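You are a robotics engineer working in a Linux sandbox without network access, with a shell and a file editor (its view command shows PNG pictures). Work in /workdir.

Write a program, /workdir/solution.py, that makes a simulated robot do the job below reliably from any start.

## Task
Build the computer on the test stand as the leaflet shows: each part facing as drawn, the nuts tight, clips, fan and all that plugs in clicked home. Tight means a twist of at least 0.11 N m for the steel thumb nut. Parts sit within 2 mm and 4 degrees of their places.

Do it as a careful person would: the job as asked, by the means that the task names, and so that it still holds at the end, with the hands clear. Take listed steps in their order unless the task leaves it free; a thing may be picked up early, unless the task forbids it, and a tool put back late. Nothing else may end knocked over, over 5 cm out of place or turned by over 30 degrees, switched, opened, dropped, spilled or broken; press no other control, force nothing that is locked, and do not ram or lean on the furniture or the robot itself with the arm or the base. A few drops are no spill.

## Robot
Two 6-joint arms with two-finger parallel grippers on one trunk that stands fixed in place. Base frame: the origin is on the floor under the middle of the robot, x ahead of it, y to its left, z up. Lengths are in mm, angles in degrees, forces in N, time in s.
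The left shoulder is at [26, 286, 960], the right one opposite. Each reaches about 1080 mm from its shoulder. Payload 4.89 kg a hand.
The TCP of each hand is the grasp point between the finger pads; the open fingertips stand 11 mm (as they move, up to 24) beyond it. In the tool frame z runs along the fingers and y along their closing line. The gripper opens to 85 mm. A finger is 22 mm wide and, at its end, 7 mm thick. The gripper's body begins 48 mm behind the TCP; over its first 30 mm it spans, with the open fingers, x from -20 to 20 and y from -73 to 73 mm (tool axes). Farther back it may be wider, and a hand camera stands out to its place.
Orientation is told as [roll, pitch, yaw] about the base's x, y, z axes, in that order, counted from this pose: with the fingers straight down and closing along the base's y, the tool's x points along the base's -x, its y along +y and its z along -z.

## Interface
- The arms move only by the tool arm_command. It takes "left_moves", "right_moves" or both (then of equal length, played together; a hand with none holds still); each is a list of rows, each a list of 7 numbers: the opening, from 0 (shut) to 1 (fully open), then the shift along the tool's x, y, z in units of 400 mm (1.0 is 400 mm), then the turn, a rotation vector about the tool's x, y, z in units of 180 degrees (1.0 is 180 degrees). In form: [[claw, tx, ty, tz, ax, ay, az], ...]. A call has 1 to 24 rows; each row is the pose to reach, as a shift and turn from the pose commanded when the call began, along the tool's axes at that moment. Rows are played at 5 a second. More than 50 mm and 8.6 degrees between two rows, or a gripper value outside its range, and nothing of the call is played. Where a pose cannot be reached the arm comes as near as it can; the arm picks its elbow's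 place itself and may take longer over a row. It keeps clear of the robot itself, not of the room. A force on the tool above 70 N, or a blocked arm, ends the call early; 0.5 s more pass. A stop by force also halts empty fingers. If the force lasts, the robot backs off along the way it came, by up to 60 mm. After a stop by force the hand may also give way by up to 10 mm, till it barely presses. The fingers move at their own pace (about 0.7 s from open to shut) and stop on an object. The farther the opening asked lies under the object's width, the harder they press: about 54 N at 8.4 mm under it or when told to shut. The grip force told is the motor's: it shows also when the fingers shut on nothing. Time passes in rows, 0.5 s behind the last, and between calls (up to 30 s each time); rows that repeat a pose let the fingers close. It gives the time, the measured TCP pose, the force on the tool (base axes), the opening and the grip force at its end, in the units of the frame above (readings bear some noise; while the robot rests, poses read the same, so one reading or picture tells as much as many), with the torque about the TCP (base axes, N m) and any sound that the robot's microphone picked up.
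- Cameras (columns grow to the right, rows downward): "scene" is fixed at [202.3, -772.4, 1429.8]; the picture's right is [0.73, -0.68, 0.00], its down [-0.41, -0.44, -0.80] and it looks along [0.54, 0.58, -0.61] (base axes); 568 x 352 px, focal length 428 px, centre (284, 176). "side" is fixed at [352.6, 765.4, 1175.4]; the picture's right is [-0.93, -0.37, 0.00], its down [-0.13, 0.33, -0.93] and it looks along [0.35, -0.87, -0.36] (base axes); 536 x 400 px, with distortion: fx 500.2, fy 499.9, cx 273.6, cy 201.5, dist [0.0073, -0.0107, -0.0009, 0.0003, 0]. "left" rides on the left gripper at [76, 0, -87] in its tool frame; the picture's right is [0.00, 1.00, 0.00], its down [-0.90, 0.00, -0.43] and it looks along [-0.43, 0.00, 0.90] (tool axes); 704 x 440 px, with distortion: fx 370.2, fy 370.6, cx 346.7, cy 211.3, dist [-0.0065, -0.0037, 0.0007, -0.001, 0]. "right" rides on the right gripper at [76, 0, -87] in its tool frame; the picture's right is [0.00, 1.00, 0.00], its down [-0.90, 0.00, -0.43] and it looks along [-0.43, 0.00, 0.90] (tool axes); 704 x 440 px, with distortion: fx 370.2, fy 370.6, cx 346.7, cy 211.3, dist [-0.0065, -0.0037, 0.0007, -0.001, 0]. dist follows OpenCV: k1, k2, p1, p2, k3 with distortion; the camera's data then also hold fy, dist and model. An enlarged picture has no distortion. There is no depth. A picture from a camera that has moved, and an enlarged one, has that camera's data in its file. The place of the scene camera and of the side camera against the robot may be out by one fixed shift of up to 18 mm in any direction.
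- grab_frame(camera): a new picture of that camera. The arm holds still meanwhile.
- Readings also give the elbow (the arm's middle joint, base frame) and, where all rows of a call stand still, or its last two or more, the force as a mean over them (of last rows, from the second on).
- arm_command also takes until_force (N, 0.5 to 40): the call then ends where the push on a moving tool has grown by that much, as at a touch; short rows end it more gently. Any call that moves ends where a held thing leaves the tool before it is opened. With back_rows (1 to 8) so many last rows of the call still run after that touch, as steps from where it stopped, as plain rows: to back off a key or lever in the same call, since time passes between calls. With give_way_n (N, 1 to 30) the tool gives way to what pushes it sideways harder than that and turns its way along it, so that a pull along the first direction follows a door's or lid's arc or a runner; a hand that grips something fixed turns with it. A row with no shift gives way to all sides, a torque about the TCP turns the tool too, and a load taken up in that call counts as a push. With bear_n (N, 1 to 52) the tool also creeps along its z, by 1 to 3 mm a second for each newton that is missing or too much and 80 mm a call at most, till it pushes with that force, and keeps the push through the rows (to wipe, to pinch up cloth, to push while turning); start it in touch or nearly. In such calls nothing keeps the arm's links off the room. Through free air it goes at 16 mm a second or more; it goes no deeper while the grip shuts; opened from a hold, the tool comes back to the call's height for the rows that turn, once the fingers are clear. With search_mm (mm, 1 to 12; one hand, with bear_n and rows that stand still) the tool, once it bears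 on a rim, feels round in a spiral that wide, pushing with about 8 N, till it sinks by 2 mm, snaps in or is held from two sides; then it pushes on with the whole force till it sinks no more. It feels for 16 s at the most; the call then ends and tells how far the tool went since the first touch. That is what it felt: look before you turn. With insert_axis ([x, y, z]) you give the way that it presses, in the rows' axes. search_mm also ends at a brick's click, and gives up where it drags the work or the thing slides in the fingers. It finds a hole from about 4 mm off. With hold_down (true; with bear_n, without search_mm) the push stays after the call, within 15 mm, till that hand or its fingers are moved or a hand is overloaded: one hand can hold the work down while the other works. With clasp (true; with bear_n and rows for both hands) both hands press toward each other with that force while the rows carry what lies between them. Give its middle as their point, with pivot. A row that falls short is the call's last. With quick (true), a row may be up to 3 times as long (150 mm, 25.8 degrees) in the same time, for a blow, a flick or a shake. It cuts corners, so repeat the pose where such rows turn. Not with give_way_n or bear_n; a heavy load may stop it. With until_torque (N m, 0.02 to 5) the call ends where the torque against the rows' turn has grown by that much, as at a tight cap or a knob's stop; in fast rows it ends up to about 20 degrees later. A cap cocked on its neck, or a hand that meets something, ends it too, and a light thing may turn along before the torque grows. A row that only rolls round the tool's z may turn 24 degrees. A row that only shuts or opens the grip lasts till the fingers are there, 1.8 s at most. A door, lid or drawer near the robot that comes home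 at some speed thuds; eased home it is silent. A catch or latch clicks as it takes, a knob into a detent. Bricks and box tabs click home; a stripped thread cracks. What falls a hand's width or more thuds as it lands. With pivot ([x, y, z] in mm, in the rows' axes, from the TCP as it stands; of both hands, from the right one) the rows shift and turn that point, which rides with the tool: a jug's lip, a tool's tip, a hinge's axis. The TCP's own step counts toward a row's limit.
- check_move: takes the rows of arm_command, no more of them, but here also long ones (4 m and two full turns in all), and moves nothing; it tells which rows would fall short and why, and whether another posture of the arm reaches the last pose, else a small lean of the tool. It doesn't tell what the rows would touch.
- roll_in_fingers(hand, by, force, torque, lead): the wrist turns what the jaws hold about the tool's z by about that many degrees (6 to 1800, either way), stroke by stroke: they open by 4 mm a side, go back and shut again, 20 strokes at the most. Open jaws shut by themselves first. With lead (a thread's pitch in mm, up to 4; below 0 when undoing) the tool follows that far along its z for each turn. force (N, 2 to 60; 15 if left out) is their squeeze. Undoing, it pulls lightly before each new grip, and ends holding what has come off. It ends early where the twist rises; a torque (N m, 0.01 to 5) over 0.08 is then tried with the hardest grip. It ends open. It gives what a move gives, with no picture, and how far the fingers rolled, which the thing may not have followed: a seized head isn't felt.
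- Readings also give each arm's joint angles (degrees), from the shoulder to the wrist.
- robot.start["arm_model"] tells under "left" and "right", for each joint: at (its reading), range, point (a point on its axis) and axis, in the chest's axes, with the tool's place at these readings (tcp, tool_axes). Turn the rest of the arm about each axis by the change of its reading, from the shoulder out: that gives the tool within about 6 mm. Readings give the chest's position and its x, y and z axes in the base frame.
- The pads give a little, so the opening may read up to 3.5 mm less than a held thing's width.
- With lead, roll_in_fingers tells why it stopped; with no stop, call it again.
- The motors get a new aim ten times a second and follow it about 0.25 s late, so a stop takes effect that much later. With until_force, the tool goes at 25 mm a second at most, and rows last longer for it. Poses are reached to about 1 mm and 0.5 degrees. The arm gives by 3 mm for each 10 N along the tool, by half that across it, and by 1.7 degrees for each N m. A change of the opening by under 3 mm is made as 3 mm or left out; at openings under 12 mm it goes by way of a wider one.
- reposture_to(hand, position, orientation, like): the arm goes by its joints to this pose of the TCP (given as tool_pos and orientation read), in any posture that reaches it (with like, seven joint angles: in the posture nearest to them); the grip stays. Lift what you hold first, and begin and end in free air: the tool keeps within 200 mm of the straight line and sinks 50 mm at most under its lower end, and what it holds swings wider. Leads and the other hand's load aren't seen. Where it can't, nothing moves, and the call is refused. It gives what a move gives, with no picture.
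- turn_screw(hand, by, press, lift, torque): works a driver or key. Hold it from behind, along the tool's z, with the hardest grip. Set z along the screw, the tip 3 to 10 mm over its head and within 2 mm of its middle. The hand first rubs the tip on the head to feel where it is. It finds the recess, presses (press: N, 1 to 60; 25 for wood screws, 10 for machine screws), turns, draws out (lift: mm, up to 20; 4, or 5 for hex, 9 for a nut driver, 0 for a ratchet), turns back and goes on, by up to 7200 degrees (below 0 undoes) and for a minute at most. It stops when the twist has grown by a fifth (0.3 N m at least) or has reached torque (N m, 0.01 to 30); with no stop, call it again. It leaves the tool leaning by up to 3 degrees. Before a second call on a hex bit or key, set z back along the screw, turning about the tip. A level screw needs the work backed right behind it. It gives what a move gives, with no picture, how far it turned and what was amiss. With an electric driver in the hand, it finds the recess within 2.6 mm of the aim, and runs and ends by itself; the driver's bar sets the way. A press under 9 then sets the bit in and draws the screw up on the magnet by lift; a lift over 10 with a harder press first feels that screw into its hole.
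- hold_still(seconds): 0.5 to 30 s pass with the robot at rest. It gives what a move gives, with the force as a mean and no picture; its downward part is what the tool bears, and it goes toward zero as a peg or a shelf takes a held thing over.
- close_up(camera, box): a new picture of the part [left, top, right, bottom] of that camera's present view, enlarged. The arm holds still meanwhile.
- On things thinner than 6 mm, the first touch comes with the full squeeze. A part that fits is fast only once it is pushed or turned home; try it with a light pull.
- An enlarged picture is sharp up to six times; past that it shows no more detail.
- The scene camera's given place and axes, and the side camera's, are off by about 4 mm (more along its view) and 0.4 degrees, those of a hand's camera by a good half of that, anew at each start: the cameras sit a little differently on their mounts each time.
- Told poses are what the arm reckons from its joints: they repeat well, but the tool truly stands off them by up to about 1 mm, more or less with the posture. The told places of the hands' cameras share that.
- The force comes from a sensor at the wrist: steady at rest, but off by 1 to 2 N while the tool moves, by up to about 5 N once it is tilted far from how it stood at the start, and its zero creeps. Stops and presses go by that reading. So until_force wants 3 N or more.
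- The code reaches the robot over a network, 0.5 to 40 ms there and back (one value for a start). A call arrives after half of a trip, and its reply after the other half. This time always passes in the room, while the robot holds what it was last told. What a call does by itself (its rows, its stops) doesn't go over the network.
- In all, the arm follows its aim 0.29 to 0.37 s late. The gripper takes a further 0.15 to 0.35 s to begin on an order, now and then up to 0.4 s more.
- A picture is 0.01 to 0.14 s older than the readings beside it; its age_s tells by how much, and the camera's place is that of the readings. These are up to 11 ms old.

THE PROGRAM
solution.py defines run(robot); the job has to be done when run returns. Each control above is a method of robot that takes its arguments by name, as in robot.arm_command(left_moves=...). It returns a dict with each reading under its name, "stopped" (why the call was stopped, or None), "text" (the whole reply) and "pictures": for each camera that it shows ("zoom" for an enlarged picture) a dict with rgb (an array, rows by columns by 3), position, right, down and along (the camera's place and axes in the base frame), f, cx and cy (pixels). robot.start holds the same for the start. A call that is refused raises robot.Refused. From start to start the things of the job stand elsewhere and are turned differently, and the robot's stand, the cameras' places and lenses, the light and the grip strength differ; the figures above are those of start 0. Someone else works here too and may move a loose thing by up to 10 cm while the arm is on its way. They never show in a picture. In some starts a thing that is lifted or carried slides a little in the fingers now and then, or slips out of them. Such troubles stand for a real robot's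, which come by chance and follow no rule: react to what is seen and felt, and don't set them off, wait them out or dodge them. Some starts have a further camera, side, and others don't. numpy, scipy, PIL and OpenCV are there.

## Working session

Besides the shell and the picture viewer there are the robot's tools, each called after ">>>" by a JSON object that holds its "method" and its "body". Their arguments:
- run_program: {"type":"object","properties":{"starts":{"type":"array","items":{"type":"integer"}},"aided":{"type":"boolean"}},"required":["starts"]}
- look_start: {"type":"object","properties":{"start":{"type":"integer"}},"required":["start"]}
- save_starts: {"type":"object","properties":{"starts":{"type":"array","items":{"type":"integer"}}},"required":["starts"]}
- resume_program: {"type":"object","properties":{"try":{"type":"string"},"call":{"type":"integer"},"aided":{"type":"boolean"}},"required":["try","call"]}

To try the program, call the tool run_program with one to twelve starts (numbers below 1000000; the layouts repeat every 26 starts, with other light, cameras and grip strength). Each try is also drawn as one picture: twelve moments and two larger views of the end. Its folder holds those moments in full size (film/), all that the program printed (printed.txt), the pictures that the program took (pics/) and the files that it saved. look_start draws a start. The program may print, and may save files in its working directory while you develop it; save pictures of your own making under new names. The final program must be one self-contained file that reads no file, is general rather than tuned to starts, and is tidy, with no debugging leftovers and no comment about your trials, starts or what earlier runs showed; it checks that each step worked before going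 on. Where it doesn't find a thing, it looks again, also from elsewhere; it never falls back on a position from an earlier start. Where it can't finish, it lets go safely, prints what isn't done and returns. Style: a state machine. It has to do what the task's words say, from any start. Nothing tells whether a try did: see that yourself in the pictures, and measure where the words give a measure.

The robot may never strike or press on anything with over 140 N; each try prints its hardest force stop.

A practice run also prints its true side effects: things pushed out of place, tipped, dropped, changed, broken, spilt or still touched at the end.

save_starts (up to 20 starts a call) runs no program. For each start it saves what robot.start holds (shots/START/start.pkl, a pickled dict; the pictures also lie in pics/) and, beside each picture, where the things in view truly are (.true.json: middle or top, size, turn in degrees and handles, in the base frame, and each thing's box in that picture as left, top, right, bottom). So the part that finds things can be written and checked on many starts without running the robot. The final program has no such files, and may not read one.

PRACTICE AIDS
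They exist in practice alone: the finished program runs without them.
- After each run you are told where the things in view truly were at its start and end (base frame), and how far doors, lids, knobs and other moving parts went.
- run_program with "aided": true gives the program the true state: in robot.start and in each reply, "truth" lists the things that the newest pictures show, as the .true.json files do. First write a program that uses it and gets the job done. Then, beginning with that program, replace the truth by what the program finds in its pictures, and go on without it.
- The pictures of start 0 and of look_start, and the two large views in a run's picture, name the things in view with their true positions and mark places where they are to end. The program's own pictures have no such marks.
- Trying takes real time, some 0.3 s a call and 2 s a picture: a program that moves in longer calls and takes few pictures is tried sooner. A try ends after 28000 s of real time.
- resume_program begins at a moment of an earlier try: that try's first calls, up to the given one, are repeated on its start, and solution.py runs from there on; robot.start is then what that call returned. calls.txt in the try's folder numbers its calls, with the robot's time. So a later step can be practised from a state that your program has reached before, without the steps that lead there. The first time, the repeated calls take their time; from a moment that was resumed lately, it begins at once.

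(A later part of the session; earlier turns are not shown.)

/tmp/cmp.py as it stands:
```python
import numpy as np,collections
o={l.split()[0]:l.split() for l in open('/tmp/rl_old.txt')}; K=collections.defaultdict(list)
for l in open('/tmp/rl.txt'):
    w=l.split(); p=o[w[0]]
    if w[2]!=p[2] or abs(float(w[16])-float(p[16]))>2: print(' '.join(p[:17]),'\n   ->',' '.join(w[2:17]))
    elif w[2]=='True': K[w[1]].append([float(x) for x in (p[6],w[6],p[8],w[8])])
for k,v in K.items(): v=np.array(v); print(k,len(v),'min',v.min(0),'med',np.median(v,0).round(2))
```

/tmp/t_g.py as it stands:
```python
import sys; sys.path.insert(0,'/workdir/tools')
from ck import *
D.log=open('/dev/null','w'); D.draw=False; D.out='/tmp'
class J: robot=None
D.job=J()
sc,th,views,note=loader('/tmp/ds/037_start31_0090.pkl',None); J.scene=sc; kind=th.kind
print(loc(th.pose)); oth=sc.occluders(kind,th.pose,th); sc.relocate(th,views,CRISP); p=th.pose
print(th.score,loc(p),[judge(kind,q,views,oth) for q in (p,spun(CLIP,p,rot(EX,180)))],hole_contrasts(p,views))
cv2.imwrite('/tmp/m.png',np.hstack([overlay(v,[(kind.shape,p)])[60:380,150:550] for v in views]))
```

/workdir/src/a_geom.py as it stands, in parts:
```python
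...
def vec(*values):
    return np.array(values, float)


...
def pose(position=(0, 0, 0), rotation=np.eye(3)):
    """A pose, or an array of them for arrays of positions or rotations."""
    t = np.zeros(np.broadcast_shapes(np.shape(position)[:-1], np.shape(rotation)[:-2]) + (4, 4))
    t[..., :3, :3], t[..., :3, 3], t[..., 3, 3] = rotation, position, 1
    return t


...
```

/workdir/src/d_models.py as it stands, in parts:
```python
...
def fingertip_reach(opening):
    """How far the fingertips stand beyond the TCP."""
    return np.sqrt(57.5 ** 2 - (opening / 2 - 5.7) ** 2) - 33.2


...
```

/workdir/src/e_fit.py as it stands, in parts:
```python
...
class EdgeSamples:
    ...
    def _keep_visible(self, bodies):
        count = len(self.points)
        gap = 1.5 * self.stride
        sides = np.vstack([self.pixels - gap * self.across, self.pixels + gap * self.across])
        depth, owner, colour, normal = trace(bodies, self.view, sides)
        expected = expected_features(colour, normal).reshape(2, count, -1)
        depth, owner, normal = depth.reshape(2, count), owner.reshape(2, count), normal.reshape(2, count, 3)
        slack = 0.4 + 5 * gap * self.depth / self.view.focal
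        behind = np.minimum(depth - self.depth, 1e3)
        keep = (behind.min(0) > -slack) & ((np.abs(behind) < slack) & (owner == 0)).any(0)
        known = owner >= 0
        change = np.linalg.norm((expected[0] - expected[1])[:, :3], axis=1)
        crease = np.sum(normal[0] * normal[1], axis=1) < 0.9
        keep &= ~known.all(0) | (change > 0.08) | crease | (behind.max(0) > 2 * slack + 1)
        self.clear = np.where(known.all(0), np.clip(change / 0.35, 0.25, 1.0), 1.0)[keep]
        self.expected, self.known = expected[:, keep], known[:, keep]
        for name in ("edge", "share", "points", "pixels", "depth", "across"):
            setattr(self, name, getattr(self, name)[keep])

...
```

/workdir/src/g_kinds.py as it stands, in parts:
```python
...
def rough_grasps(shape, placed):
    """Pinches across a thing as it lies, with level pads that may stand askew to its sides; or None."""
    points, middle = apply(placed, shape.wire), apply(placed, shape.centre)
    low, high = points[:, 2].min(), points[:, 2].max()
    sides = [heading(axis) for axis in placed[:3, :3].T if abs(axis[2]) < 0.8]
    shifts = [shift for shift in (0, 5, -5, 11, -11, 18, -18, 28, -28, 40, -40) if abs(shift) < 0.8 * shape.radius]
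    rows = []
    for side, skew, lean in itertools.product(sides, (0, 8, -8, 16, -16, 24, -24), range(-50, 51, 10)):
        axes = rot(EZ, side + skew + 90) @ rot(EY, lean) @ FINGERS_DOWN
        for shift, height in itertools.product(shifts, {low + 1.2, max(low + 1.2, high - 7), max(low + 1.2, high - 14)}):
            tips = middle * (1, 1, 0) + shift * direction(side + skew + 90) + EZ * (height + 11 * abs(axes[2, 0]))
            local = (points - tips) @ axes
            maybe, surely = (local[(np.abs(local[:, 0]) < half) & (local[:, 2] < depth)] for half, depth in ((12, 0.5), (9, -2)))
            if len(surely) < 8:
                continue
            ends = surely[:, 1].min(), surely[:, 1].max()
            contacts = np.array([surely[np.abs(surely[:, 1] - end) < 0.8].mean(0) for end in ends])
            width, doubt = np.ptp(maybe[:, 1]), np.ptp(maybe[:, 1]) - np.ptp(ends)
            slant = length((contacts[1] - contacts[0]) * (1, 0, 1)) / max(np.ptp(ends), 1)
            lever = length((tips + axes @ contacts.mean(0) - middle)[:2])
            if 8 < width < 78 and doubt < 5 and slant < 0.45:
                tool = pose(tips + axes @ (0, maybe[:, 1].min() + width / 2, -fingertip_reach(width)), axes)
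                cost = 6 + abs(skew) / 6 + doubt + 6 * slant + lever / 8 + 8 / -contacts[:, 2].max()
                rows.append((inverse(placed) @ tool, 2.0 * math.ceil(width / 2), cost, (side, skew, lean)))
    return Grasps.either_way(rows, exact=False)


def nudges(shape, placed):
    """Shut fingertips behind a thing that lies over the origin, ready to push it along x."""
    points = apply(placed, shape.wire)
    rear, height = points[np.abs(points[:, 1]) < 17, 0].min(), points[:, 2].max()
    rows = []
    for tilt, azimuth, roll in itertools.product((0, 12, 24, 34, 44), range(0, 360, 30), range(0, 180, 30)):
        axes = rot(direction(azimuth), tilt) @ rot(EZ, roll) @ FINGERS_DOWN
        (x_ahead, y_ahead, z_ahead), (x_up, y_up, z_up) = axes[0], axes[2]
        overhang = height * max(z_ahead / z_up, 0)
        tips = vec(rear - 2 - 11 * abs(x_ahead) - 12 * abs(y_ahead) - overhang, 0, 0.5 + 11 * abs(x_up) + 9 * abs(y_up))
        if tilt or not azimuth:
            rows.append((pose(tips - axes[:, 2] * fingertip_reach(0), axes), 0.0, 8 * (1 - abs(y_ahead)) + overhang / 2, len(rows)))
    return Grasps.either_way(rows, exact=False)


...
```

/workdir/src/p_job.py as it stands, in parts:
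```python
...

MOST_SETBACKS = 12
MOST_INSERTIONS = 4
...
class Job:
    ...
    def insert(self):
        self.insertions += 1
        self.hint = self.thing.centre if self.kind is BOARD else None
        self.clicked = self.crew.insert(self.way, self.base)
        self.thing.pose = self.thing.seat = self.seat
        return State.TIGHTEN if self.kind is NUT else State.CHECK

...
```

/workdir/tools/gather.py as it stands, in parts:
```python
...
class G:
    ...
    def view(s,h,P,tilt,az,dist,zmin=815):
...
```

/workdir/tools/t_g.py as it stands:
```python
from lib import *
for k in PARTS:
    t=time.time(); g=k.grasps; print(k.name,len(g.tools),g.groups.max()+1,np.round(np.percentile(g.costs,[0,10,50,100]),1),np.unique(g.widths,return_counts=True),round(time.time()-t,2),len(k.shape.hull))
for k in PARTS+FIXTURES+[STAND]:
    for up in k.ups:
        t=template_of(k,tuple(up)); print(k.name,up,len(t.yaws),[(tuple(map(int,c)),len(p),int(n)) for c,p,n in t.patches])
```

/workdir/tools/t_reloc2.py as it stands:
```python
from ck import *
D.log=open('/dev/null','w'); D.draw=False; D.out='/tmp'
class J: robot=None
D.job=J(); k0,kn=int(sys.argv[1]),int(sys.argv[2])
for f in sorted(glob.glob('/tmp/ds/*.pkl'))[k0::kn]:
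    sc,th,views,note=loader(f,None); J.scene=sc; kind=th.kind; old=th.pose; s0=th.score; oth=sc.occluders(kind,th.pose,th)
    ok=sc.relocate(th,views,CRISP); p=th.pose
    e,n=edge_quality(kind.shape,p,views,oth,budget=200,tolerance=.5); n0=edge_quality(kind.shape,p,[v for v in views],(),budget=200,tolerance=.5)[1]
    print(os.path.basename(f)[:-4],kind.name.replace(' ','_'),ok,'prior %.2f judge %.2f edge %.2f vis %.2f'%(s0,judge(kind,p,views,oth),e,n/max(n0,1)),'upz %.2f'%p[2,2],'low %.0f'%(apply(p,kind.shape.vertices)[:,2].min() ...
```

View /tmp/m.png

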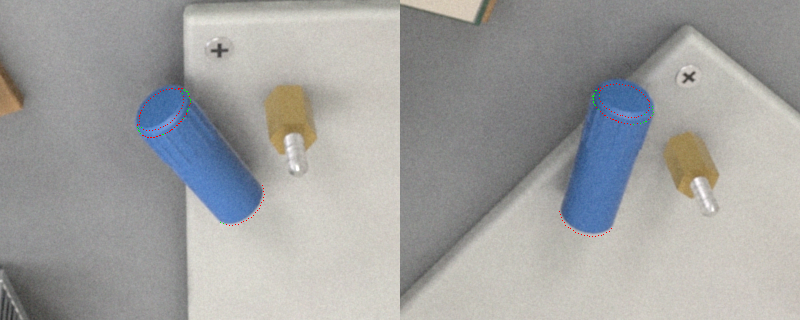

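```bash
cd /workdir && export OMP_NUM_THREADS=1 && (python tools/t_reloc2.py 0 2 > /tmp/a0.txt & python tools/t_reloc2.py 1 2 > /tmp/a1.txt; wait); sort /tmp/a0.txt /tmp/a1.txt > /tmp/rl_old.txt; cat > /tmp/e1.py <<'E'
import sys; sys.path.insert(0,'tools'); from ed import *
sub('e_fit.py','''        slack = 0.4 + 5 * gap * self.depth / self.view.focal
''','''        slack = 0.4 + 5 * gap * self.depth / self.view.focal + 2.5 * bodies[0][0].edge_smooth[self.edge]
''')
E
python /tmp/e1.py; python /tmp/t_g.py; (python tools/t_reloc2.py 0 2 > /tmp/a0.txt & python tools/t_reloc2.py 1 2 > /tmp/a1.txt; wait); sort /tmp/a0.txt /tmp/a1.txt > /tmp/rl.txt; python /tmp/cmp.py
```

```text
[-107.5 -110.5   13. ][ 65.2 -87.2 145.7]
0.8575227605585702 [-79.6 -92.1  11.8][-90.7 -80.1 121.5] [0.8575227605585702, 0.42832462643999575] [nan -0.]
039_start25_0612 thumb_nut False prior 0.42 judge 0.27 edge 0.33 vis 1.00 upz 0.83 low 12 mv 0 
   -> True prior 0.42 judge 0.44 edge 0.52 vis 1.00 upz 0.55 low 7 mv 5
039_start3_0167 cooler_clip True prior 0.42 judge 0.43 edge 0.50 vis 0.87 upz 0.99 low 6 mv 3 
   -> True prior 0.42 judge 0.44 edge 0.51 vis 0.87 upz 1.00 low 11 mv 6
039_start3_0236 cooler_clip True prior 0.43 judge 0.61 edge 0.63 vis 0.85 upz 0.64 low 9 mv 11 
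   -> True prior 0.43 judge 0.50 edge 0.51 vis 0.86 upz 0.80 low 6 mv 1
coin_cell 14 min [0.61 0.61 0.6  0.61] med [0.8  0.82 0.76 0.77]
thumb_nut 82 min [0.35 0.36 0.47 0.47] med [0.78 0.78 0.88 0.88]
cooler_clip 26 min [0.36 0.51 0.37 0.52] med [0.94 0.9  0.96 0.94]
mainboard 26 min [0.53 0.53 0.62 0.62] med [0.58 0.58 0.66 0.66]
processor 9 min [0.61 0.61 0.5  0.5 ] med [0.8 0.8 0.7 0.7]
storage_stick 10 min [0.56 0.56 0.62 0.62] med [0.66 0.66 0.8  0.8 ]
cooler 7 min [0.62 0.62 0.73 0.73] med [0.72 0.72 0.85 0.85]
fan 6 min [0.57 0.57 0.74 0.74] med [0.64 0.64 0.79 0.79]
memory_module 17 min [0.61 0.61 0.59 0.59] med [0.86 0.86 0.73 0.73]
power_module 17 min [0.53 0.53 0.62 0.62] med [0.67 0.67 0.81 0.81]
network_card 16 min [0.51 0.51 0.59 0.59] med [0.69 0.69 0.75 0.75]
graphics_card 16 min [0.45 0.45 0.52 0.52] med [0.6  0.6  0.68 0.68]
diagnostic_card 13 min [0.56 0.56 0.61 0.61] med [0.7  0.7  0.75 0.75]
beeper 35 min [0.6  0.57 0.69 0.67] med [0.7  0.72 0.77 0.79]
```

```bash
cd /workdir && grep -n "edge_smooth\[self.edge\]\|glow" src/e_fit.py | cut -c1-160 && grep -n "faint=" src/g_kinds.py | cut -c1-120 && grep -n "_found_again" src/p_job.py && cat tools/t_plan2.py && cat src/j_arm.py
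```

```text
93:    """From 1 for a colour as expected down to 0.  A face in the shade may take on the glow of wood."""
98:    glow = np.clip(0.6 * warmer + 0.8 * yellower, 0, 0.5 * (shade - 1))
99:    off_colour = ((warmer - 0.6 * glow) ** 2 + (yellower - 0.8 * glow) ** 2) / (0.1 * (slack + tint)) ** 2
152:        slack = 0.4 + 5 * gap * self.depth / self.view.focal + 2.5 * bodies[0][0].edge_smooth[self.edge]
130:    def __init__(self, name, shape, grips=(), count=1, turns=1, ups=(EZ,), other_ups=(), cell=2, faint=1.0,
181:                 other_ups=(-EZ,), faint=1.7, entry=3.5, clicks=False, drop=1.5)
193:              count=2, other_ups=(EX, -EX), faint=1.5, entry=15.5)
211:            other_ups=(EY, -EY), cell=1, faint=1.2)
68:    def _found_again(self, thing):
114:            return State.CHOOSE if self._found_again(self.thing) else self._lose(self.thing, self.thing.centre)
144:        if not self._found_again(thing):
from t_plan import *
def aside(pl,w,o):
    o.pose=pl.way_down(w.arm,w.grasp,w.tool@w.grasp.hold).tool@w.grasp.hold if w.grasp else shifted(o.pose,w.shift)
def deliver(pl,sc,t,seat,out):
    """follows the job's logic with ideal motions"""
    for n in range(5):
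        o=sc.lying_on(t)
        if o:
            w=pl.way_aside(o); out.append(f'[cover {o.kind.name[:4]} {txt(w)}]')
            if w: aside(pl,w,o)
        w=pl.way_to_seat(t,seat) or pl.way_aside(t)
        if not w:
            o=sc.nearest_loose(t); w=o and pl.way_aside(o); out.append(f'NONE at{np.round(sc.local(t.centre))}up{np.round(t.pose[2,:3],1)} near {o and o.kind.name[:4]} {txt(w)}')
            if not w: return False
            aside(pl,w,o); continue
        if not w.grasp: out.append(txt(w)); aside(pl,w,t); continue
        out.append(txt(w)+'R'*(not w.grasp.exact)); arm,g=w.arm,w.grasp; t.pose=w.tool@g.hold; t.held=True
        for k in range(4):
            arm.grasp=g; w=pl.way_on(arm,seat); arm.grasp=None
            if w is None: out.append('STUCK'); return False
            if w.arm is not arm: out.append('over '+txt(w)); arm,g=w.arm,w.grasp; continue
            break
        t.held=False; t.pose=w.tool@g.hold
        if w.seats: out.append('in '+txt(w)); return True
        t.pose=shifted(t.pose,EZ*0); out.append(f'down {txt(w)}{np.round(sc.local(t.centre))}')
    return False
if __name__=='__main__':
  for s in map(int,sys.argv[1:]):
    sc=scene_of(s); B=sc.stand.pose; sc.things=[t for t in sc.things if not t.loose or not(abs(sc.local(t.centre)[0])<205 and sc.local(t.centre)[1]>112)]
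    arms=arms_of(s); pl=Planner(sc,arms); res=[]; t0=time.process_time()
    for t in sc.loose_in(Boxes.at([((-128,128),(-108,108),(0,100))],B),sc.of_kind(BOARD)[0]):
        w=pl.way_aside(t)
        if w: aside(pl,w,t)
        if not w or not w.grasp or not w.grasp.exact: res.append(f'aside {t.kind.name[:4]} {txt(w)}')
    board=B@STEPS[0][1]
    for kind,seat in [(BOARD,np.eye(4))]+STEPS[1:]:
        C=[t for t in sc.of_kind(kind) if t.loose]
        if not C: continue
        t=C[0]; out=[]; t1=time.process_time(); ok=deliver(pl,sc,t,board@seat,out); t.held=False
        t.pose=board@seat; t.seat=seat
        if kind is NUT:
            x=min(((round(c),a.name[0],st,round(float(angle_between(T[:3,2],-EZ)))) for a in arms for c,T,st in [pl.strokes(a,t)] if c<999),default=None)
            if x is None or x[2]<45: out.append(f'R strokes {x}')
        dt=time.process_time()-t1; x=' '.join(out)
        if not ok or 'R' in x or x.count('over')>1 or (x.count('down')>(kind in(CLIP,BEEPER))) or dt>12: res.append(f'{kind.name[:4]}{"" if ok else " FAIL"} ({dt:.0f}s): '+x)
    print(s,f'{time.process_time()-t0:.0f}s',' | '.join(res),flush=True)


# ----------------------------------------------------------------------------
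# One arm with its hand and camera.
# ----------------------------------------------------------------------------

FULL_OPENING = 85.0
JOINT_MARGIN = 3.0
ROWS_A_CALL = 24
APPROACH = 40.0


class Trouble(Exception):
    """A step did not work; the state machine looks again and tries anew."""


def camera_pose(picture):
    axes = np.column_stack([picture["right"], picture["down"], picture["along"]])
    return pose(picture["position"], Rotation.from_matrix(axes).as_matrix())


class Grasp:
    """How a hand holds a thing: the thing's pose in the tool's frame, and the width between the pads."""

    def __init__(self, thing, hold, width, exact=True):
        self.thing, self.hold, self.width, self.exact = thing, hold, width, exact


class Arm:
    """Keeps the commanded pose (aim), the last readings, the camera's calibration and the hand's grasp."""

    def __init__(self, robot, name):
        start = robot.start
        self.robot, self.name = robot, name
        self.kinematics = Kinematics(start["arm_model"][name], pose(start["chest position"], np.array(start["chest axes"]).T))
        self._read(start)
        self.aim, self.asked = self.pose, min(self.opening, FULL_OPENING)
        picture = start["pictures"][name]
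        self.told_mount = self.mount = inverse(self.pose) @ camera_pose(picture)
        self.focal, self.centre = picture["f"], vec(picture["cx"], picture["cy"])
        self.size = vec(*picture["rgb"].shape[1::-1])
        self.gain = np.ones(3, np.float32)
        self.grasp = None
        self.snaps = 0

    def _read(self, reply):
        angles = Rotation.from_euler("xyz", reply[self.name + "_orientation"], degrees=True)
        self.pose = pose(reply[self.name + "_tool_pos"], angles.as_matrix() @ FINGERS_DOWN)
        self.force = vec(*reply[self.name + "_ft_force"])
        self.opening = reply[self.name + "_opening"]

    @property
    def posture(self):
        return self.kinematics.solve(self.aim)

    @property
    def held_pose(self):
        return self.pose @ self.grasp.hold

    def reaches(self, tools):
        return self.kinematics.ease(tools) >= JOINT_MARGIN

    def boxes(self, postures, opening, grasp=None):
        """Boxes round arm, hand and what a grasp holds, tagged by posture."""
        postures = np.reshape(postures, (-1, 6))
        tools = self.kinematics.forward(postures)
        groups = [link_boxes(self.kinematics, postures), Boxes.at(finger_spans(opening) + body_spans(opening), tools)]
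        return Boxes.joined(groups + ([Boxes.at(grasp.thing.kind.shape.hull, tools @ grasp.hold)] if grasp else []))

    def fingers(self):
        """The fingers as they stand, as bodies that may hide things."""
        return [(pad_shape(self.opening), self.pose), (finger_shape(self.opening), self.pose)]

    def hand(self):
        """The same with knuckles and palm, as the other camera sees them."""
        return self.fingers() + [(Shape([box(*spans, FINGER_GREY) for spans in body_spans(self.opening)[:3]]), self.pose)]

    def play(self, poses, openings=None, **options):
        """Go through poses, one a row, with one opening for all or one for each.  Gives the reason of a stop."""
        openings = np.clip(np.broadcast_to(self.asked if openings is None else openings, len(poses)), 0, FULL_OPENING)
        for first in range(0, len(poses), ROWS_A_CALL):
            piece = slice(first, first + ROWS_A_CALL)
            steps = inverse(self.aim) @ np.array(poses[piece])
            turns = Rotation.from_matrix(steps[:, :3, :3]).as_rotvec(degrees=True)
            rows = np.column_stack([openings[piece] / FULL_OPENING, steps[:, :3, 3] / 400, turns / 180])
            reply = self.robot.arm_command(**{self.name + "_moves": rows.tolist()}, **options)
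            self._read(reply)
            self.asked = float(openings[piece][-1])
            self.snaps += "snap" in reply["text"] or "click" in reply["text"]
            if reply["stopped"]:
                self.aim = self._aim_at_stop(reply["stopped"], [self.aim, *poses[piece]])
                return reply["stopped"]
            last = poses[piece][-1]
            self.aim = pose(last[:3, 3], rot_from_vector(rot_vector(last)))
        return None

    def _aim_at_stop(self, reason, poses):
        """The commanded pose after a stop: the measured one, or as far along the row's line as the tool got."""
        row = re.search(r"row (\d+).*row's line", reason)
        for end in range(int(row[1]) if row else 0, 0, -1):
            way = poses[end][:3, 3] - poses[end - 1][:3, 3]
            if length(way) > 0.1:
                aim = shifted(poses[end], unit(way) * ((self.pose[:3, 3] - poses[end][:3, 3]) @ unit(way)))
                return aim if max(distance(aim, self.pose)) < 1 else self.pose
        return self.pose

    def follow(self, poses, openings=None):
        """Go through poses where nothing should stop the arm."""
        stop = self.play(poses, openings)
        if stop:
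            raise Trouble(f"the {self.name} arm was stopped: {stop}")

    def arrive(self, poses, openings=None):
        """Go through poses in free air and come to rest at the last."""
        openings = np.broadcast_to(self.asked if openings is None else openings, len(poses))
        self.follow(list(poses) + [poses[-1]] * 2, np.r_[openings, openings[-1], openings[-1]])
        shift, turn = distance(self.pose, self.aim)
        if shift > 0.75 or turn > 0.45:
            self.aim = self.pose
        if shift > 6 or turn > 4:
            raise Trouble(f"the {self.name} arm fell short")

    def go(self, goal, step=15.0, opening=None):
        """Go straight to a pose."""
        self.arrive(line_of_poses(self.aim, goal, step, 6), opening)

    def settle(self, goal):
        """Go straight to a pose, as exactly as the arm's steps allow."""
        for _ in range(3):
            self.go(goal, 10)
            if self.aim is not self.pose:
                break

    def feel(self, goal, force, step=4.0):
        """Go straight toward a pose until the push has grown by a force.  Tells whether it touched."""
        return self.play(line_of_poses(self.aim, goal, step, 2) + [goal], until_force=force) is not None

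    def set_opening(self, opening):
        self.follow([self.aim] * 4, opening)

    def grips(self, width, exact=True):
        """Whether the fingers stand as they would on a thing of that width; one that lay askew may have turned."""
        return (width if exact else 0.7 * width) - 5 < self.opening < width + 2.5

    def let_go(self, opening):
        """Open the fingers and draw them back."""
        if self.grasp:
            thing = self.grasp.thing
            thing.pose, thing.held, thing.exact, self.grasp = self.held_pose, False, False, None
        self.set_opening(opening)
        self.draw_back(-self.aim[:3, 2], APPROACH)

    def draw_back(self, way, most):
        """Go along a direction by up to so many mm, as far as the arm reaches."""
        steps = shifted(self.aim, way * np.arange(1.0, most + 1)[:, None])
        reached = np.logical_and.accumulate(self.kinematics.ease(steps) > 1)
        if reached.any():
            goal = steps[reached][-1]
            first = blend(self.aim, goal, 0.1)
            self.follow([first] + line_of_poses(first, goal, 8, 6) + [goal] * 2)

    def bearing(self, tool, point, force):
        """The aim with which the arm, giving at wrist and shoulder, stays at a pose while it bears on a point with a force."""
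        along, shoulder = tool[:3, 2], self.kinematics.base
        at_wrist, at_shoulder = (np.cross(point - pivot, force) / 1000 for pivot in (tool[:3, 3], shoulder))
        aim = pose(tool[:3, 3] + 0.145 * (force + along * (force @ along)), rot_from_vector(1.7 * at_wrist) @ tool[:3, :3])
        return turned(aim, unit(at_shoulder), 0.023 * length(at_shoulder), shoulder)

    def look(self, point=None, half=None):
        """An undistorted picture: the whole view, or enlarged to about half (mm) above and below a point."""
        low, extent = vec(0, 0), self.size
        if half is not None:
            local = apply(inverse(self.pose @ self.mount), point)
            depth = max(local[2], 30.0)
            extent = self.size * float(np.clip(2 * self.focal * half / depth / self.size[1], 1 / 6, 1))
            low = np.clip(self.centre + self.focal * local[:2] / depth - extent / 2, 0, self.size - extent)
        corners = [int(round(v)) for v in (*low, *(low + extent))]
        picture = self.robot.close_up(camera=self.name, box=corners)["pictures"]["zoom"]
        self.pose = camera_pose(picture) @ inverse(self.told_mount)
        view = View(picture["rgb"], picture["f"], (picture["cx"], picture["cy"]), self.pose @ self.mount, self.gain)
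        view.tool, view.blockers = self.pose, self.fingers()
        return view
```

```bash
cd /workdir && for r in 26 32; do echo == $r; grep -E "NUDGE|way_to_nudge|way_aside|way_to_seat|feel|relocate|>>|PICK|PUT_DOWN" runs/039_start$r/log.txt | awk -F'[][]' '$2>130' | cut -c1-165 | head -64; done
```

```text
== 26
[131] >> mainboard fitted
[141]   relocate beeper True 0.65 [-153.6  104.6    7.6][102.9 -75.5  75.8] moved [0.4 0.1 1.3] err 
[141]   way_to_seat NONE 0.5s
[141]   way_to_nudge l24/t34 shift [-89.   0.   0.] 2.7s
[141]   way_aside l24/t34 shift [-89.   0.   0.] 2.9s
[141] NUDGE beeper step 1 t=284 cpu=26 
[147]   feel {'until_force': 4.0} True [-2.2  1.5  4.2] F [-0.2 -0.5  0.4]
[149]   feel {'until_force': 12} False [ 0.5  0.2 -0.5] F [ 0.7 -0.2  0.4]
[155]   relocate beeper False 0.65 [-153.6   20.1    7.6][102.9 -75.5  75.8] moved [0. 0. 0.] err 
[165]   relocate beeper True 0.60 [-153.3   98.9    8.1][ 93.  -45.6  89.3] moved [0.2 0.5 1.4] err 
[165]   way_to_seat NONE 0.3s
[165]   way_to_nudge l20/t24 shift [29. -0.  0.] 3.5s
[165]   way_aside l20/t24 shift [29. -0.  0.] 3.9s
[165] NUDGE beeper step 1 t=336 cpu=31 
[168]   feel {'until_force': 4.0} False [ 0.2  0.  -0.3] F [ 0.7 -0.1  0.1]
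[169]   feel {'until_force': 12} False [-0.5  0.  -0.4] F [0.5 0.  0.2]
[177]   relocate beeper True 0.64 [-154.   116.8    7.6][ 86.7 -48.8 104.9] moved [-4.9  0.9  0.1] err 
[177]   way_to_seat NONE 0.6s
[177]   way_aside l16/t30/w17 in part [  6.9 -21.9   8.7][  90.    0. -150.] 0.2s
[177] PICK beeper step 1 t=369 cpu=32 
[182]   feel {'until_force': 6} False [-0.5  0.2  0.6] F [-0.3  0.1  1.5]
[184] PUT_DOWN beeper step 1 t=388 cpu=35 l34/t30/w17 in part [  6.9 -21.9   8.7][  90.    0. -150.]
[185] >> put_down: the left arm was stopped: stopped in row 1 (left hand): the held thing left the tool; the commanded pose is now the measured one
[195]   relocate beeper True 0.58 [-147.2   93.2    7.7][-170.3  -89.1   57.8] moved [0.6 0.1 1.2] err 
[195]   way_to_seat NONE 0.2s
[195]   way_to_nudge l24/t34 shift [-20.7  49.9   0. ] 2.1s
[195]   way_aside l24/t34 shift [-20.7  49.9   0. ] 2.3s
[195] NUDGE beeper step 1 t=407 cpu=38 
[198]   feel {'until_force': 4.0} True [-0.9  0.7  1.9] F [ 0.9 -0.2  0.5]
[200]   feel {'until_force': 12} False [ 0.2  0.4 -0.5] F [ 1.1 -0.3  0. ]
[206]   relocate beeper False 0.58 [-193.7   73.9    7.7][-170.3  -89.1   57.8] moved [0. 0. 0.] err 
[216]   relocate beeper True 0.58 [-161.8   92.9    7.8][173.5 -87.1  70. ] moved [0.3 0.2 0.8] err 
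[216]   way_to_seat NONE 0.2s
[216]   way_to_nudge l22/t24 shift [20.5 20.5  0. ] 1.8s
[216]   way_aside l22/t24 shift [20.5 20.5  0. ] 2.0s
[216] NUDGE beeper step 1 t=454 cpu=41 
[220]   feel {'until_force': 4.0} False [-0.4  0.5 -0.2] F [0.5 0.3 0.7]
[221]   feel {'until_force': 12} False [-0.1  0.1  0.1] F [0.5 0.  0.3]
[228]   relocate beeper True 0.61 [-174.8  105.4    7.5][ 94.5 -81.9 159.9] moved [-4.6 -3.2 -0. ] err 
[228]   way_to_seat NONE 0.2s
[228]   way_aside l18/t19/w12 in part [23.9  0.   5.7][ -0.  70. 180.] 0.1s
[228] PICK beeper step 1 t=482 cpu=41 
[233]   feel {'until_force': 6} False [ 0.  -0.2 -0. ] F [0.6 0.4 0.9]
[234] >> pick: the left arm was stopped: stopped in row 1 (left hand): the held thing left the tool; the commanded pose is now the measured one
[241]   relocate beeper True 0.65 [-182.3  113.5    7.5][-82.8 -85.2 -39.7] moved [7.  5.2 0.2] err 
[241]   way_to_seat NONE 0.5s
[241]   way_aside l12/t21/w12 in part [21.2  0.   1.4][  0. -70.   0.] 0.2s
[241] PICK beeper step 1 t=508 cpu=43 
[245]   feel {'until_force': 6} True [-1.1  0.3  5.6] F [ 0.2 -0.1  1.1]
[248] >> pick: the fingers met something on their way
[256]   relocate beeper True 0.61 [-182.6  113.1    6.7][-73.4 -72.3 -48.8] moved [-0.5  0.3 -0. ] err 
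[256]   way_to_seat NONE 0.4s
[256]   way_aside l13/t25/w12 in part [-22.1   0.    3.7][ 0. 70.  0.] 0.2s
[256] PICK beeper step 1 t=542 cpu=44 
[261]   feel {'until_force': 6} True [-0.5  0.5  4.4] F [0.4 0.3 0.9]
[264] >> pick: the fingers met something on their way
[271]   relocate beeper True 0.62 [-182.4  113.2    7.7][-121.   -80.2   -2. ] moved [ 0.1 -0.1 -0.6] err 
[271]   way_to_seat NONE 0.4s
[271]   way_aside l18/t45/w12 in part [-18.7   0.   -2.8][  0. -40. 180.] 0.2s
[271] PICK beeper step 1 t=572 cpu=45 
[275]   feel {'until_force': 6} False [-0.5  0.4  0.9] F [-0.8  1.5  1.5]
[277] PUT_DOWN beeper step 1 t=586 cpu=48 l37/t45/w12 in part [-18.7   0.   -2.8][  0. -40. 180.]
[280]   feel {'until_force': 4.0} True [ 0.2 -0.7  5.5] F [0.1 1.  2.1]
[287]   relocate beeper True 0.42 [-244.7 -184.8   18.9][-100.8   67.6   19.7] moved [1.3 0.1 0.4] err 
== 32
[135]   relocate thumb nut True 0.82 [ 53.8 -49.3   5.9][ 0.4 -0.4 96.7] moved [-1.8  0.7  1.5] err [ 0.7 -0.8 -0.5] tilt 0
[135]   way_aside r8/t1/w16 in part [-0.   0.  27.1][180.   0.   0.] 0.1s
[135] PICK thumb nut step 0 t=259 cpu=15 
[139]   feel {'until_force': 6} False [ 0.2 -0.6 -0.5] F [ 0.1 -0.5  0.4]
[142] >> pick: the fingers did not shut on the part as planned
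[148]   relocate thumb nut False 0.82 [ 53.8 -49.3   5.9][ 0.4 -0.4 96.7] moved [0. 0. 0.] err [-28.3 -69.8  -0.5] tilt 0
[156]   relocate thumb nut True 0.85 [-15.7 -20.2   5.6][ 0.1 -0.2 95.8] moved [ 0.3 -0.1 -0.6] err [ 0.9 -0.2 -0.9] tilt 0
[156]   way_aside r9/t0/w16 in part [-0.   0.  27.1][180.   0.   0.] 0.2s
[156] PICK thumb nut step 0 t=297 cpu=17 
[160]   feel {'until_force': 6} False [-0.3 -0.1 -0.2] F [0.5 0.  0.4]
[162] PUT_DOWN thumb nut step 0 t=309 cpu=17 r6/t0/w16 in part [-0.   0.  27.1][180.   0.   0.]
[164]   feel {'until_force': 4.0} True [-0.1 -0.2  7.7] F [-0.4  0.   1.5]
[173]   relocate mainboard True 0.61 [-369.8   59.    15.9][-1.8 -5.3 15.6] moved [ 0.2 -0.1 -0.4] err [ 0.3 -1.   0.1] tilt 5
[173]   way_to_seat l11/t19/w22 in part [ 25.  -16.8  27.8][180.  20. -90.] 0.3s
[173] PICK mainboard step 0 t=334 cpu=18 
[178]   feel {'until_force': 6} False [ 1.   0.4 -0. ] F [-1.4  0.9  0. ]
[189]   feel {'until_force': 4.0} True [-0.1  0.1  4.5] F [-0.2  1.3 -2.6]
[193] >> mainboard fitted
[203]   relocate power module True 0.59 [282.1 226.5   7.2][ 177.6  -84.6 -103.3] moved [-0.   0.1  0.7] err [ 0.3 -0.1 -0. ] tilt 96
[203]   way_to_seat NONE 0.5s
[203]   way_to_nudge r23/t34 shift [ 11.1 -26.8   0. ] 1.1s
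[203]   way_aside r23/t34 shift [ 11.1 -26.8   0. ] 1.4s
[203] NUDGE power module step 1 t=398 cpu=22 
[207]   feel {'until_force': 4.0} False [-0.   0.   0.7] F [-0.4 -0.9  0.1]
[208]   feel {'until_force': 12} False [-0.2  0.1  0.6] F [-1.1 -0.3  2. ]
[215]   relocate power module True 0.62 [286.8 231.1   6.8][-178.3  -84.4 -111.1] moved [-4.6 19.4 -0.5] err [ 0.2  0.4 -0.5] tilt 96
[215]   way_to_seat NONE 0.0s
[215]   way_to_nudge r28/t34 shift [-11.1 -26.8  -0. ] 1.2s
[215]   way_aside r28/t34 shift [-11.1 -26.8  -0. ] 1.5s
[215] NUDGE power module step 1 t=429 cpu=24 
[219]   feel {'until_force': 4.0} False [-0.1  0.1 -0.1] F [-1.3 -0.7  0.5]
[220]   feel {'until_force': 12} False [-0.   0.1  1.4] F [-0.7  1.6  3.4]
[227]   relocate power module True 0.59 [304.1 225.3   6.8][-178.   -84.7 -109.5] moved [3.5 5.1 0.1] err [ 0.2 -0.5 -0.4] tilt 96
[227]   way_to_seat r28/t35/w52 in part [21.3  0.  25.7][180. -60. 180.] 0.1s
[227] PICK power module step 1 t=458 cpu=25 
[233]   feel {'until_force': 6} False [-0.   0.3 -0.6] F [-1.3  0.5  0.8]
[246]   feel {'until_force': 4.0} True [ 0.3 -0.2  5.1] F [-0.2 -2.1  0.9]
[254] >> power module fitted
```

```bash
cd /workdir && export OMP_NUM_THREADS=1 && cat > /tmp/e1.py <<'E'
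import sys; sys.path.insert(0,'tools'); from ed import *
sub('g_kinds.py','''        (x_ahead, y_ahead, z_ahead), (x_up, y_up, z_up) = axes[0], axes[2]
''','''        (x_ahead, y_ahead, z_ahead), (x_aside, _, _), (x_up, y_up, z_up) = axes
''')
sub('g_kinds.py','''        tips = vec(rear - 2 - 11 * abs(x_ahead) - 12 * abs(y_ahead) - overhang, 0, 0.5 + 11 * abs(x_up) + 9 * abs(y_up))
''','''        tips = vec(rear - 2.5 - 11 * abs(x_ahead) - 12 * abs(y_ahead) - overhang, 6 * x_aside * np.clip(3 * x_up, -1, 1),
                   0.5 + 11 * abs(x_up) + 9 * abs(y_up))
''')
sub('g_kinds.py','''            rows.append((pose(tips - axes[:, 2] * fingertip_reach(0), axes), 0.0, 8 * (1 - abs(y_ahead)) + overhang / 2, len(rows)))
''','''            cost = 8 * (1 - abs(y_ahead)) + 12 * abs(x_up) + overhang / 2
            rows.append((pose(tips - axes[:, 2] * fingertip_reach(0), axes), 0.0, cost, len(rows)))
''')
sub('g_kinds.py','cost = 6 + abs(skew) / 6','cost = 8 + abs(skew) / 6')
sub('p_job.py','MOST_SETBACKS = 12','MOST_SETBACKS = 24')
E
python /tmp/e1.py; grep -h -B3 "fell short" runs/03[679]*/log.txt | cut -c1-150 | grep -v "^--" | head -60; cat /tmp/r.py; cat src/k_travel.py src/b_kin.py
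```

```text
[715] >> cooler clip fitted
[715] CHOOSE  step 10 t=1761 cpu=38 
[715] LOCATE fan step 10 t=1761 cpu=38 
[717] >> locate: the left arm fell short
[250] >> thumb nut fitted
[250] CHOOSE  step 2 t=563 cpu=28 
[250] LOCATE thumb nut step 2 t=563 cpu=28 
[252] >> locate: the right arm fell short
[670]   register [ 0.1  0.1 -0.6] [-0.1 -0.   0.1]
[670]   register [ 1.   0.4 -0.3] [ 0.1 -0.   0. ]
[670]   held 2 0.52 change in tool [0.3 0.1 4. ] [ 1.3  8.1 -1.4]
[671] >> insert: the right arm fell short
[185]   seat error [0.8 0.5 0.4]
[185] >> mainboard fitted
[185] SEARCH  step 1 t=400 cpu=23 
[186] >> search: the right arm fell short
import pickle,sys
def replies(run):
    f=open(f'/workdir/runs/{run}/replies.pkl','rb')
    while True:
        try: yield pickle.load(f)
        except EOFError: return
if __name__=='__main__':
    run,a,b=sys.argv[1],int(sys.argv[2]),int(sys.argv[3]); h=sys.argv[4]
    for n,name,r in replies(run):
        if a<=n<=b and name!='close_up':
            print(n,r['t'],r[h+'_tool_pos'],r[h+'_orientation'],'F',r[h+'_ft_force'],'T',r[h+'_torque'],r[h+'_opening'],r[h+'_grip_force'],(r['stopped'] or '')[:150])


# ----------------------------------------------------------------------------
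# Travel through free air.
# ----------------------------------------------------------------------------

TRAVEL_GAP = 12.0
CRUISE_HEIGHT = 62.0
HOME_SWING = -20.0

# Routes to try: the height over the cruise's, how far the hand backs off at either end, and whether it goes by its home.
ROUTES = ([(height, (0, 0), False) for height in (0, 18, 36, 60, 100)]
          + [(height, retreats, False) for height in (18, 100) for retreats in ((0, 70), (70, 0), (70, 70), (150, 0), (0, 150))]
          + [(height, retreats, by_home) for by_home in (False, True) for height in (160, 250, 60) for retreats in ((0, 0), (70, 70))])


def home_posture(swing=HOME_SWING):
    """Drawn back and high, with the camera on the bench; swing turns the arm inward."""
    return vec(swing, -20, 100, 92, 90, 0)


def postures_between(kinematics, start, goal, step=40.0):
    """Postures from start (left out) to goal, so close together that each is one row."""
    count = max(1, math.ceil(np.abs(goal - start).max() / 12))
    while True:
        postures = np.linspace(start, goal, count + 1)
        tools = kinematics.forward(postures)
        shifts, turns = distance(tools[:-1], tools[1:])
        excess = max(shifts.max() / step, turns.max() / 8)
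        if excess <= 1:
            return postures[1:]
        count = math.ceil(count * excess)


def climb(arm, tool, retreat, height):
    """Postures from a tool pose back along the fingers, then upward and as near the shoulder as reach demands; or None."""
    back = unit((arm.kinematics.base - tool[:3, 3]) * (1, 1, 0))
    first = backed(tool, np.linspace(0, retreat, math.ceil(retreat / 25) + 1)[:, None])
    height = max(height - (first[-1, 2, 3] - tool[2, 3]), 0)
    shares = np.linspace(0, 1, math.ceil(height / 25) + 1)[1:, None]
    for pull in (0, 0.2, 0.5, 1.0):
        postures = arm.kinematics.solve(np.concatenate([first, shifted(first[-1], height * (shares * EZ + shares ** 2 * pull * back))]))
        if np.all(arm.kinematics.margin(postures[1:]) > 1):
            return postures
    return None


def find_route(arm, goal, opening, obstacles, level):
    """The lowest clear route to a tool pose, as rows of tool poses, or None.

    But for short hops the hand first rises over all that may lie unseen on the bench.
    """
    kinematics, tools = arm.kinematics, np.array([arm.aim, goal])
    ends = kinematics.solve(tools)
    if np.isnan(ends).any() or kinematics.margin(ends[1]) < 1:
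        return None
    boxes = arm.boxes(ends, opening, arm.grasp)
    end_gaps = boxes.gaps(obstacles, TRAVEL_GAP)
    if end_gaps[1] < 0.3:
        return None
    lowest = np.array([(boxes.centres - boxes.extents)[boxes.tags == k, 2].min() for k in (0, 1)]) - level
    shift, turn = distance(*tools)
    home = home_posture(ends[:, 0].mean()) + vec(0, 12, 0, 0, 0, ends[:, 5].mean())
    tried = set()
    for cruise, retreats, by_home in [(-np.inf, (0, 0), False)] * int(shift < 70 and turn < 20) + ROUTES:
        heights = np.maximum(CRUISE_HEIGHT + cruise - lowest, 0)
        if (*heights, retreats, by_home) in tried:
            continue
        tried.add((*heights, retreats, by_home))
        up, down = (climb(arm, *end) for end in zip(tools, retreats, heights))
        if up is None or down is None:
            continue
        stops = [up[-1]] + [home] * by_home + [down[-1]]
        across = [postures_between(kinematics, a, b) for a, b in zip(stops, stops[1:])]
        path = np.vstack([up, up[-1:], *across, down[::-1]])
        fine = np.vstack([path, (path[1:] + path[:-1]) / 2])
        rows = kinematics.forward(fine)
        needed = np.min([gap - 1 + 0.2 * np.maximum(distance(rows, tool)[0] - 50, 0) for gap, tool in zip(end_gaps, tools)], axis=0)
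        shifts, turns = distance(rows[:len(path) - 1], rows[1:len(path)])
        if shifts.max() < 49 and turns.max() < 8.5 and np.all(
                arm.boxes(fine, opening, arm.grasp).gaps(obstacles, TRAVEL_GAP) >= np.minimum(needed, TRAVEL_GAP)):
            return list(rows[1:len(path)])
    return None


def sight_lines(eye, points):
    """Thin boxes from an eye to just short of each point, tagged by point."""
    spans = np.asarray(points) - eye
    halves = np.column_stack([np.full((len(spans), 2), 0.5), length(spans) / 2 - 3])
    return Boxes(eye + unit(spans) * halves[:, 2:], frame_zy(spans, vec(0.6, 0.8, 0)), halves, np.arange(len(spans)))


def eye_at(point, tilt, azimuth, range_mm):
    return point + range_mm * (EZ * math.cos(math.radians(tilt)) + direction(azimuth) * math.sin(math.radians(tilt)))


def viewpoints(arm, eye, point):
    """Tool poses with the camera at an eye and a point just above its fingers in the picture, the handiest first."""
    cameras = pose(eye, frame_zy(point - eye, direction(np.arange(0, 360, 15)) + 1e-3 * EZ) @ rot(EX, -7))
    tools = cameras @ inverse(arm.mount)
    postures = arm.kinematics.solve(tools)
    costs = (0.3 * np.abs(postures - arm.posture).max(1) + np.abs(postures[:, 4] - 90) + 0.2 * np.abs(postures[:, 5])
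             + angle_between(tools[:, :3, 2], -EZ))
    usable = np.flatnonzero(arm.kinematics.margin(postures) >= JOINT_MARGIN)
    return tools[usable[np.argsort(costs[usable])]]


# ----------------------------------------------------------------------------
# Arm kinematics: base turn, three parallel joints and a wrist.
# ----------------------------------------------------------------------------

class Kinematics:
    """Closed-form kinematics of one arm, in the posture family that the arm starts in."""

    def __init__(self, model, chest):
        moving = [0, 1, 3, 4, 5, 6]
        points = apply(chest, np.array(model["point"])[moving])
        axes = np.array(model["axis"])[moving] @ chest[:3, :3].T
        tcp = apply(chest, model["tcp"])
        self.limits = np.array(model["range"], float)[moving]
        self.limits[2, 0], self.limits[4, 0] = 10.0, 12.0
        self.base = points[0]
        self.mirror = 1.0 if axes[0][2] > 0 else -1.0
        across = unit(axes[1])

        def in_plane(a, b):
            return float(np.linalg.norm((b - a) - across * ((b - a) @ across)))

        self.upper = in_plane(points[1], points[2])
        self.fore = in_plane(points[2], points[3])
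        self.offset = abs(float((points[4] - points[0]) @ across))
        self.wrist = abs(float((points[5] - points[4]) @ axes[4]))
        self.hand = abs(float((tcp - points[4]) @ axes[5]))

    def _frame(self, turn, pitch):
        """The arm plane's normal, and the directions along and across the last link in that plane."""
        out = EX * np.cos(turn) + EY * self.mirror * np.sin(turn)
        inward = -EX * np.sin(turn) + EY * self.mirror * np.cos(turn)
        return out, inward, out * np.cos(pitch) - EZ * np.sin(pitch), -out * np.sin(pitch) - EZ * np.cos(pitch)

    def chain(self, q):
        """Tool poses, and the joint centres from the shoulder to the wrist, for any array of postures."""
        a1, a2, a3, a4, a5, a6 = np.moveaxis(np.radians(q), -1, 0)[..., None]
        out, inward, link, down = self._frame(a1, a2 + a3 - a4)
        elbow = self.base + self.upper * (out * np.sin(a2) + EZ * np.cos(a2))
        first = elbow + self.fore * (out * np.sin(a2 + a3) + EZ * np.cos(a2 + a3))
        second = first + inward * self.offset
        third = second + link * self.wrist
        z = down * np.sin(a5) + inward * np.cos(a5)
        x = -link * np.cos(a6) + (inward * np.sin(a5) - down * np.cos(a5)) * np.sin(a6)
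        return pose(third + z * self.hand, np.stack([x, np.cross(z, x), z], -1)), (elbow, first, second, third, inward)

    def forward(self, q):
        return self.chain(q)[0]

    def solve(self, tools):
        """Joint angles for any array of tool poses; not numbers where out of reach."""
        x, z = tools[..., :3, 0], tools[..., :3, 2]
        third = tools[..., :3, 3] - z * self.hand - self.base
        with np.errstate(invalid="ignore", divide="ignore"):
            a1 = (np.arctan2(self.mirror * third[..., 1], third[..., 0])
                  - np.arcsin(self.offset / np.hypot(third[..., 0], third[..., 1])))[..., None]
            out = self._frame(a1, 0.0)[0]
            pitch = np.arctan2(-dot(z, out), -z[..., 2:])
            _, inward, link, down = self._frame(a1, pitch)
            a5 = np.arccos(np.clip(dot(z, inward), -1, 1))
            a6 = np.arctan2(dot(x, inward * np.sin(a5) - down * np.cos(a5)), -dot(x, link))
            first = third - link * self.wrist
            reach, height = dot(first, out), first[..., 2:]
            cosine = (reach ** 2 + height ** 2 - self.upper ** 2 - self.fore ** 2) / (2 * self.upper * self.fore)
            a3 = np.arccos(cosine)
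        a2 = np.arctan2(reach, height) - np.arctan2(self.fore * np.sin(a3), self.upper + self.fore * cosine)
        return np.degrees(np.concatenate([a1, a2, a3, a2 + a3 - pitch, a5, a6], -1))

    def margin(self, q):
        """Degrees to the nearest joint limit or singular posture; far below 0 out of reach."""
        return np.nan_to_num(np.minimum(q - self.limits[:, 0], self.limits[:, 1] - q).min(-1), nan=-180.0)

    def ease(self, tools):
        """The margin with which tool poses are reached."""
        return self.margin(self.solve(tools))
```

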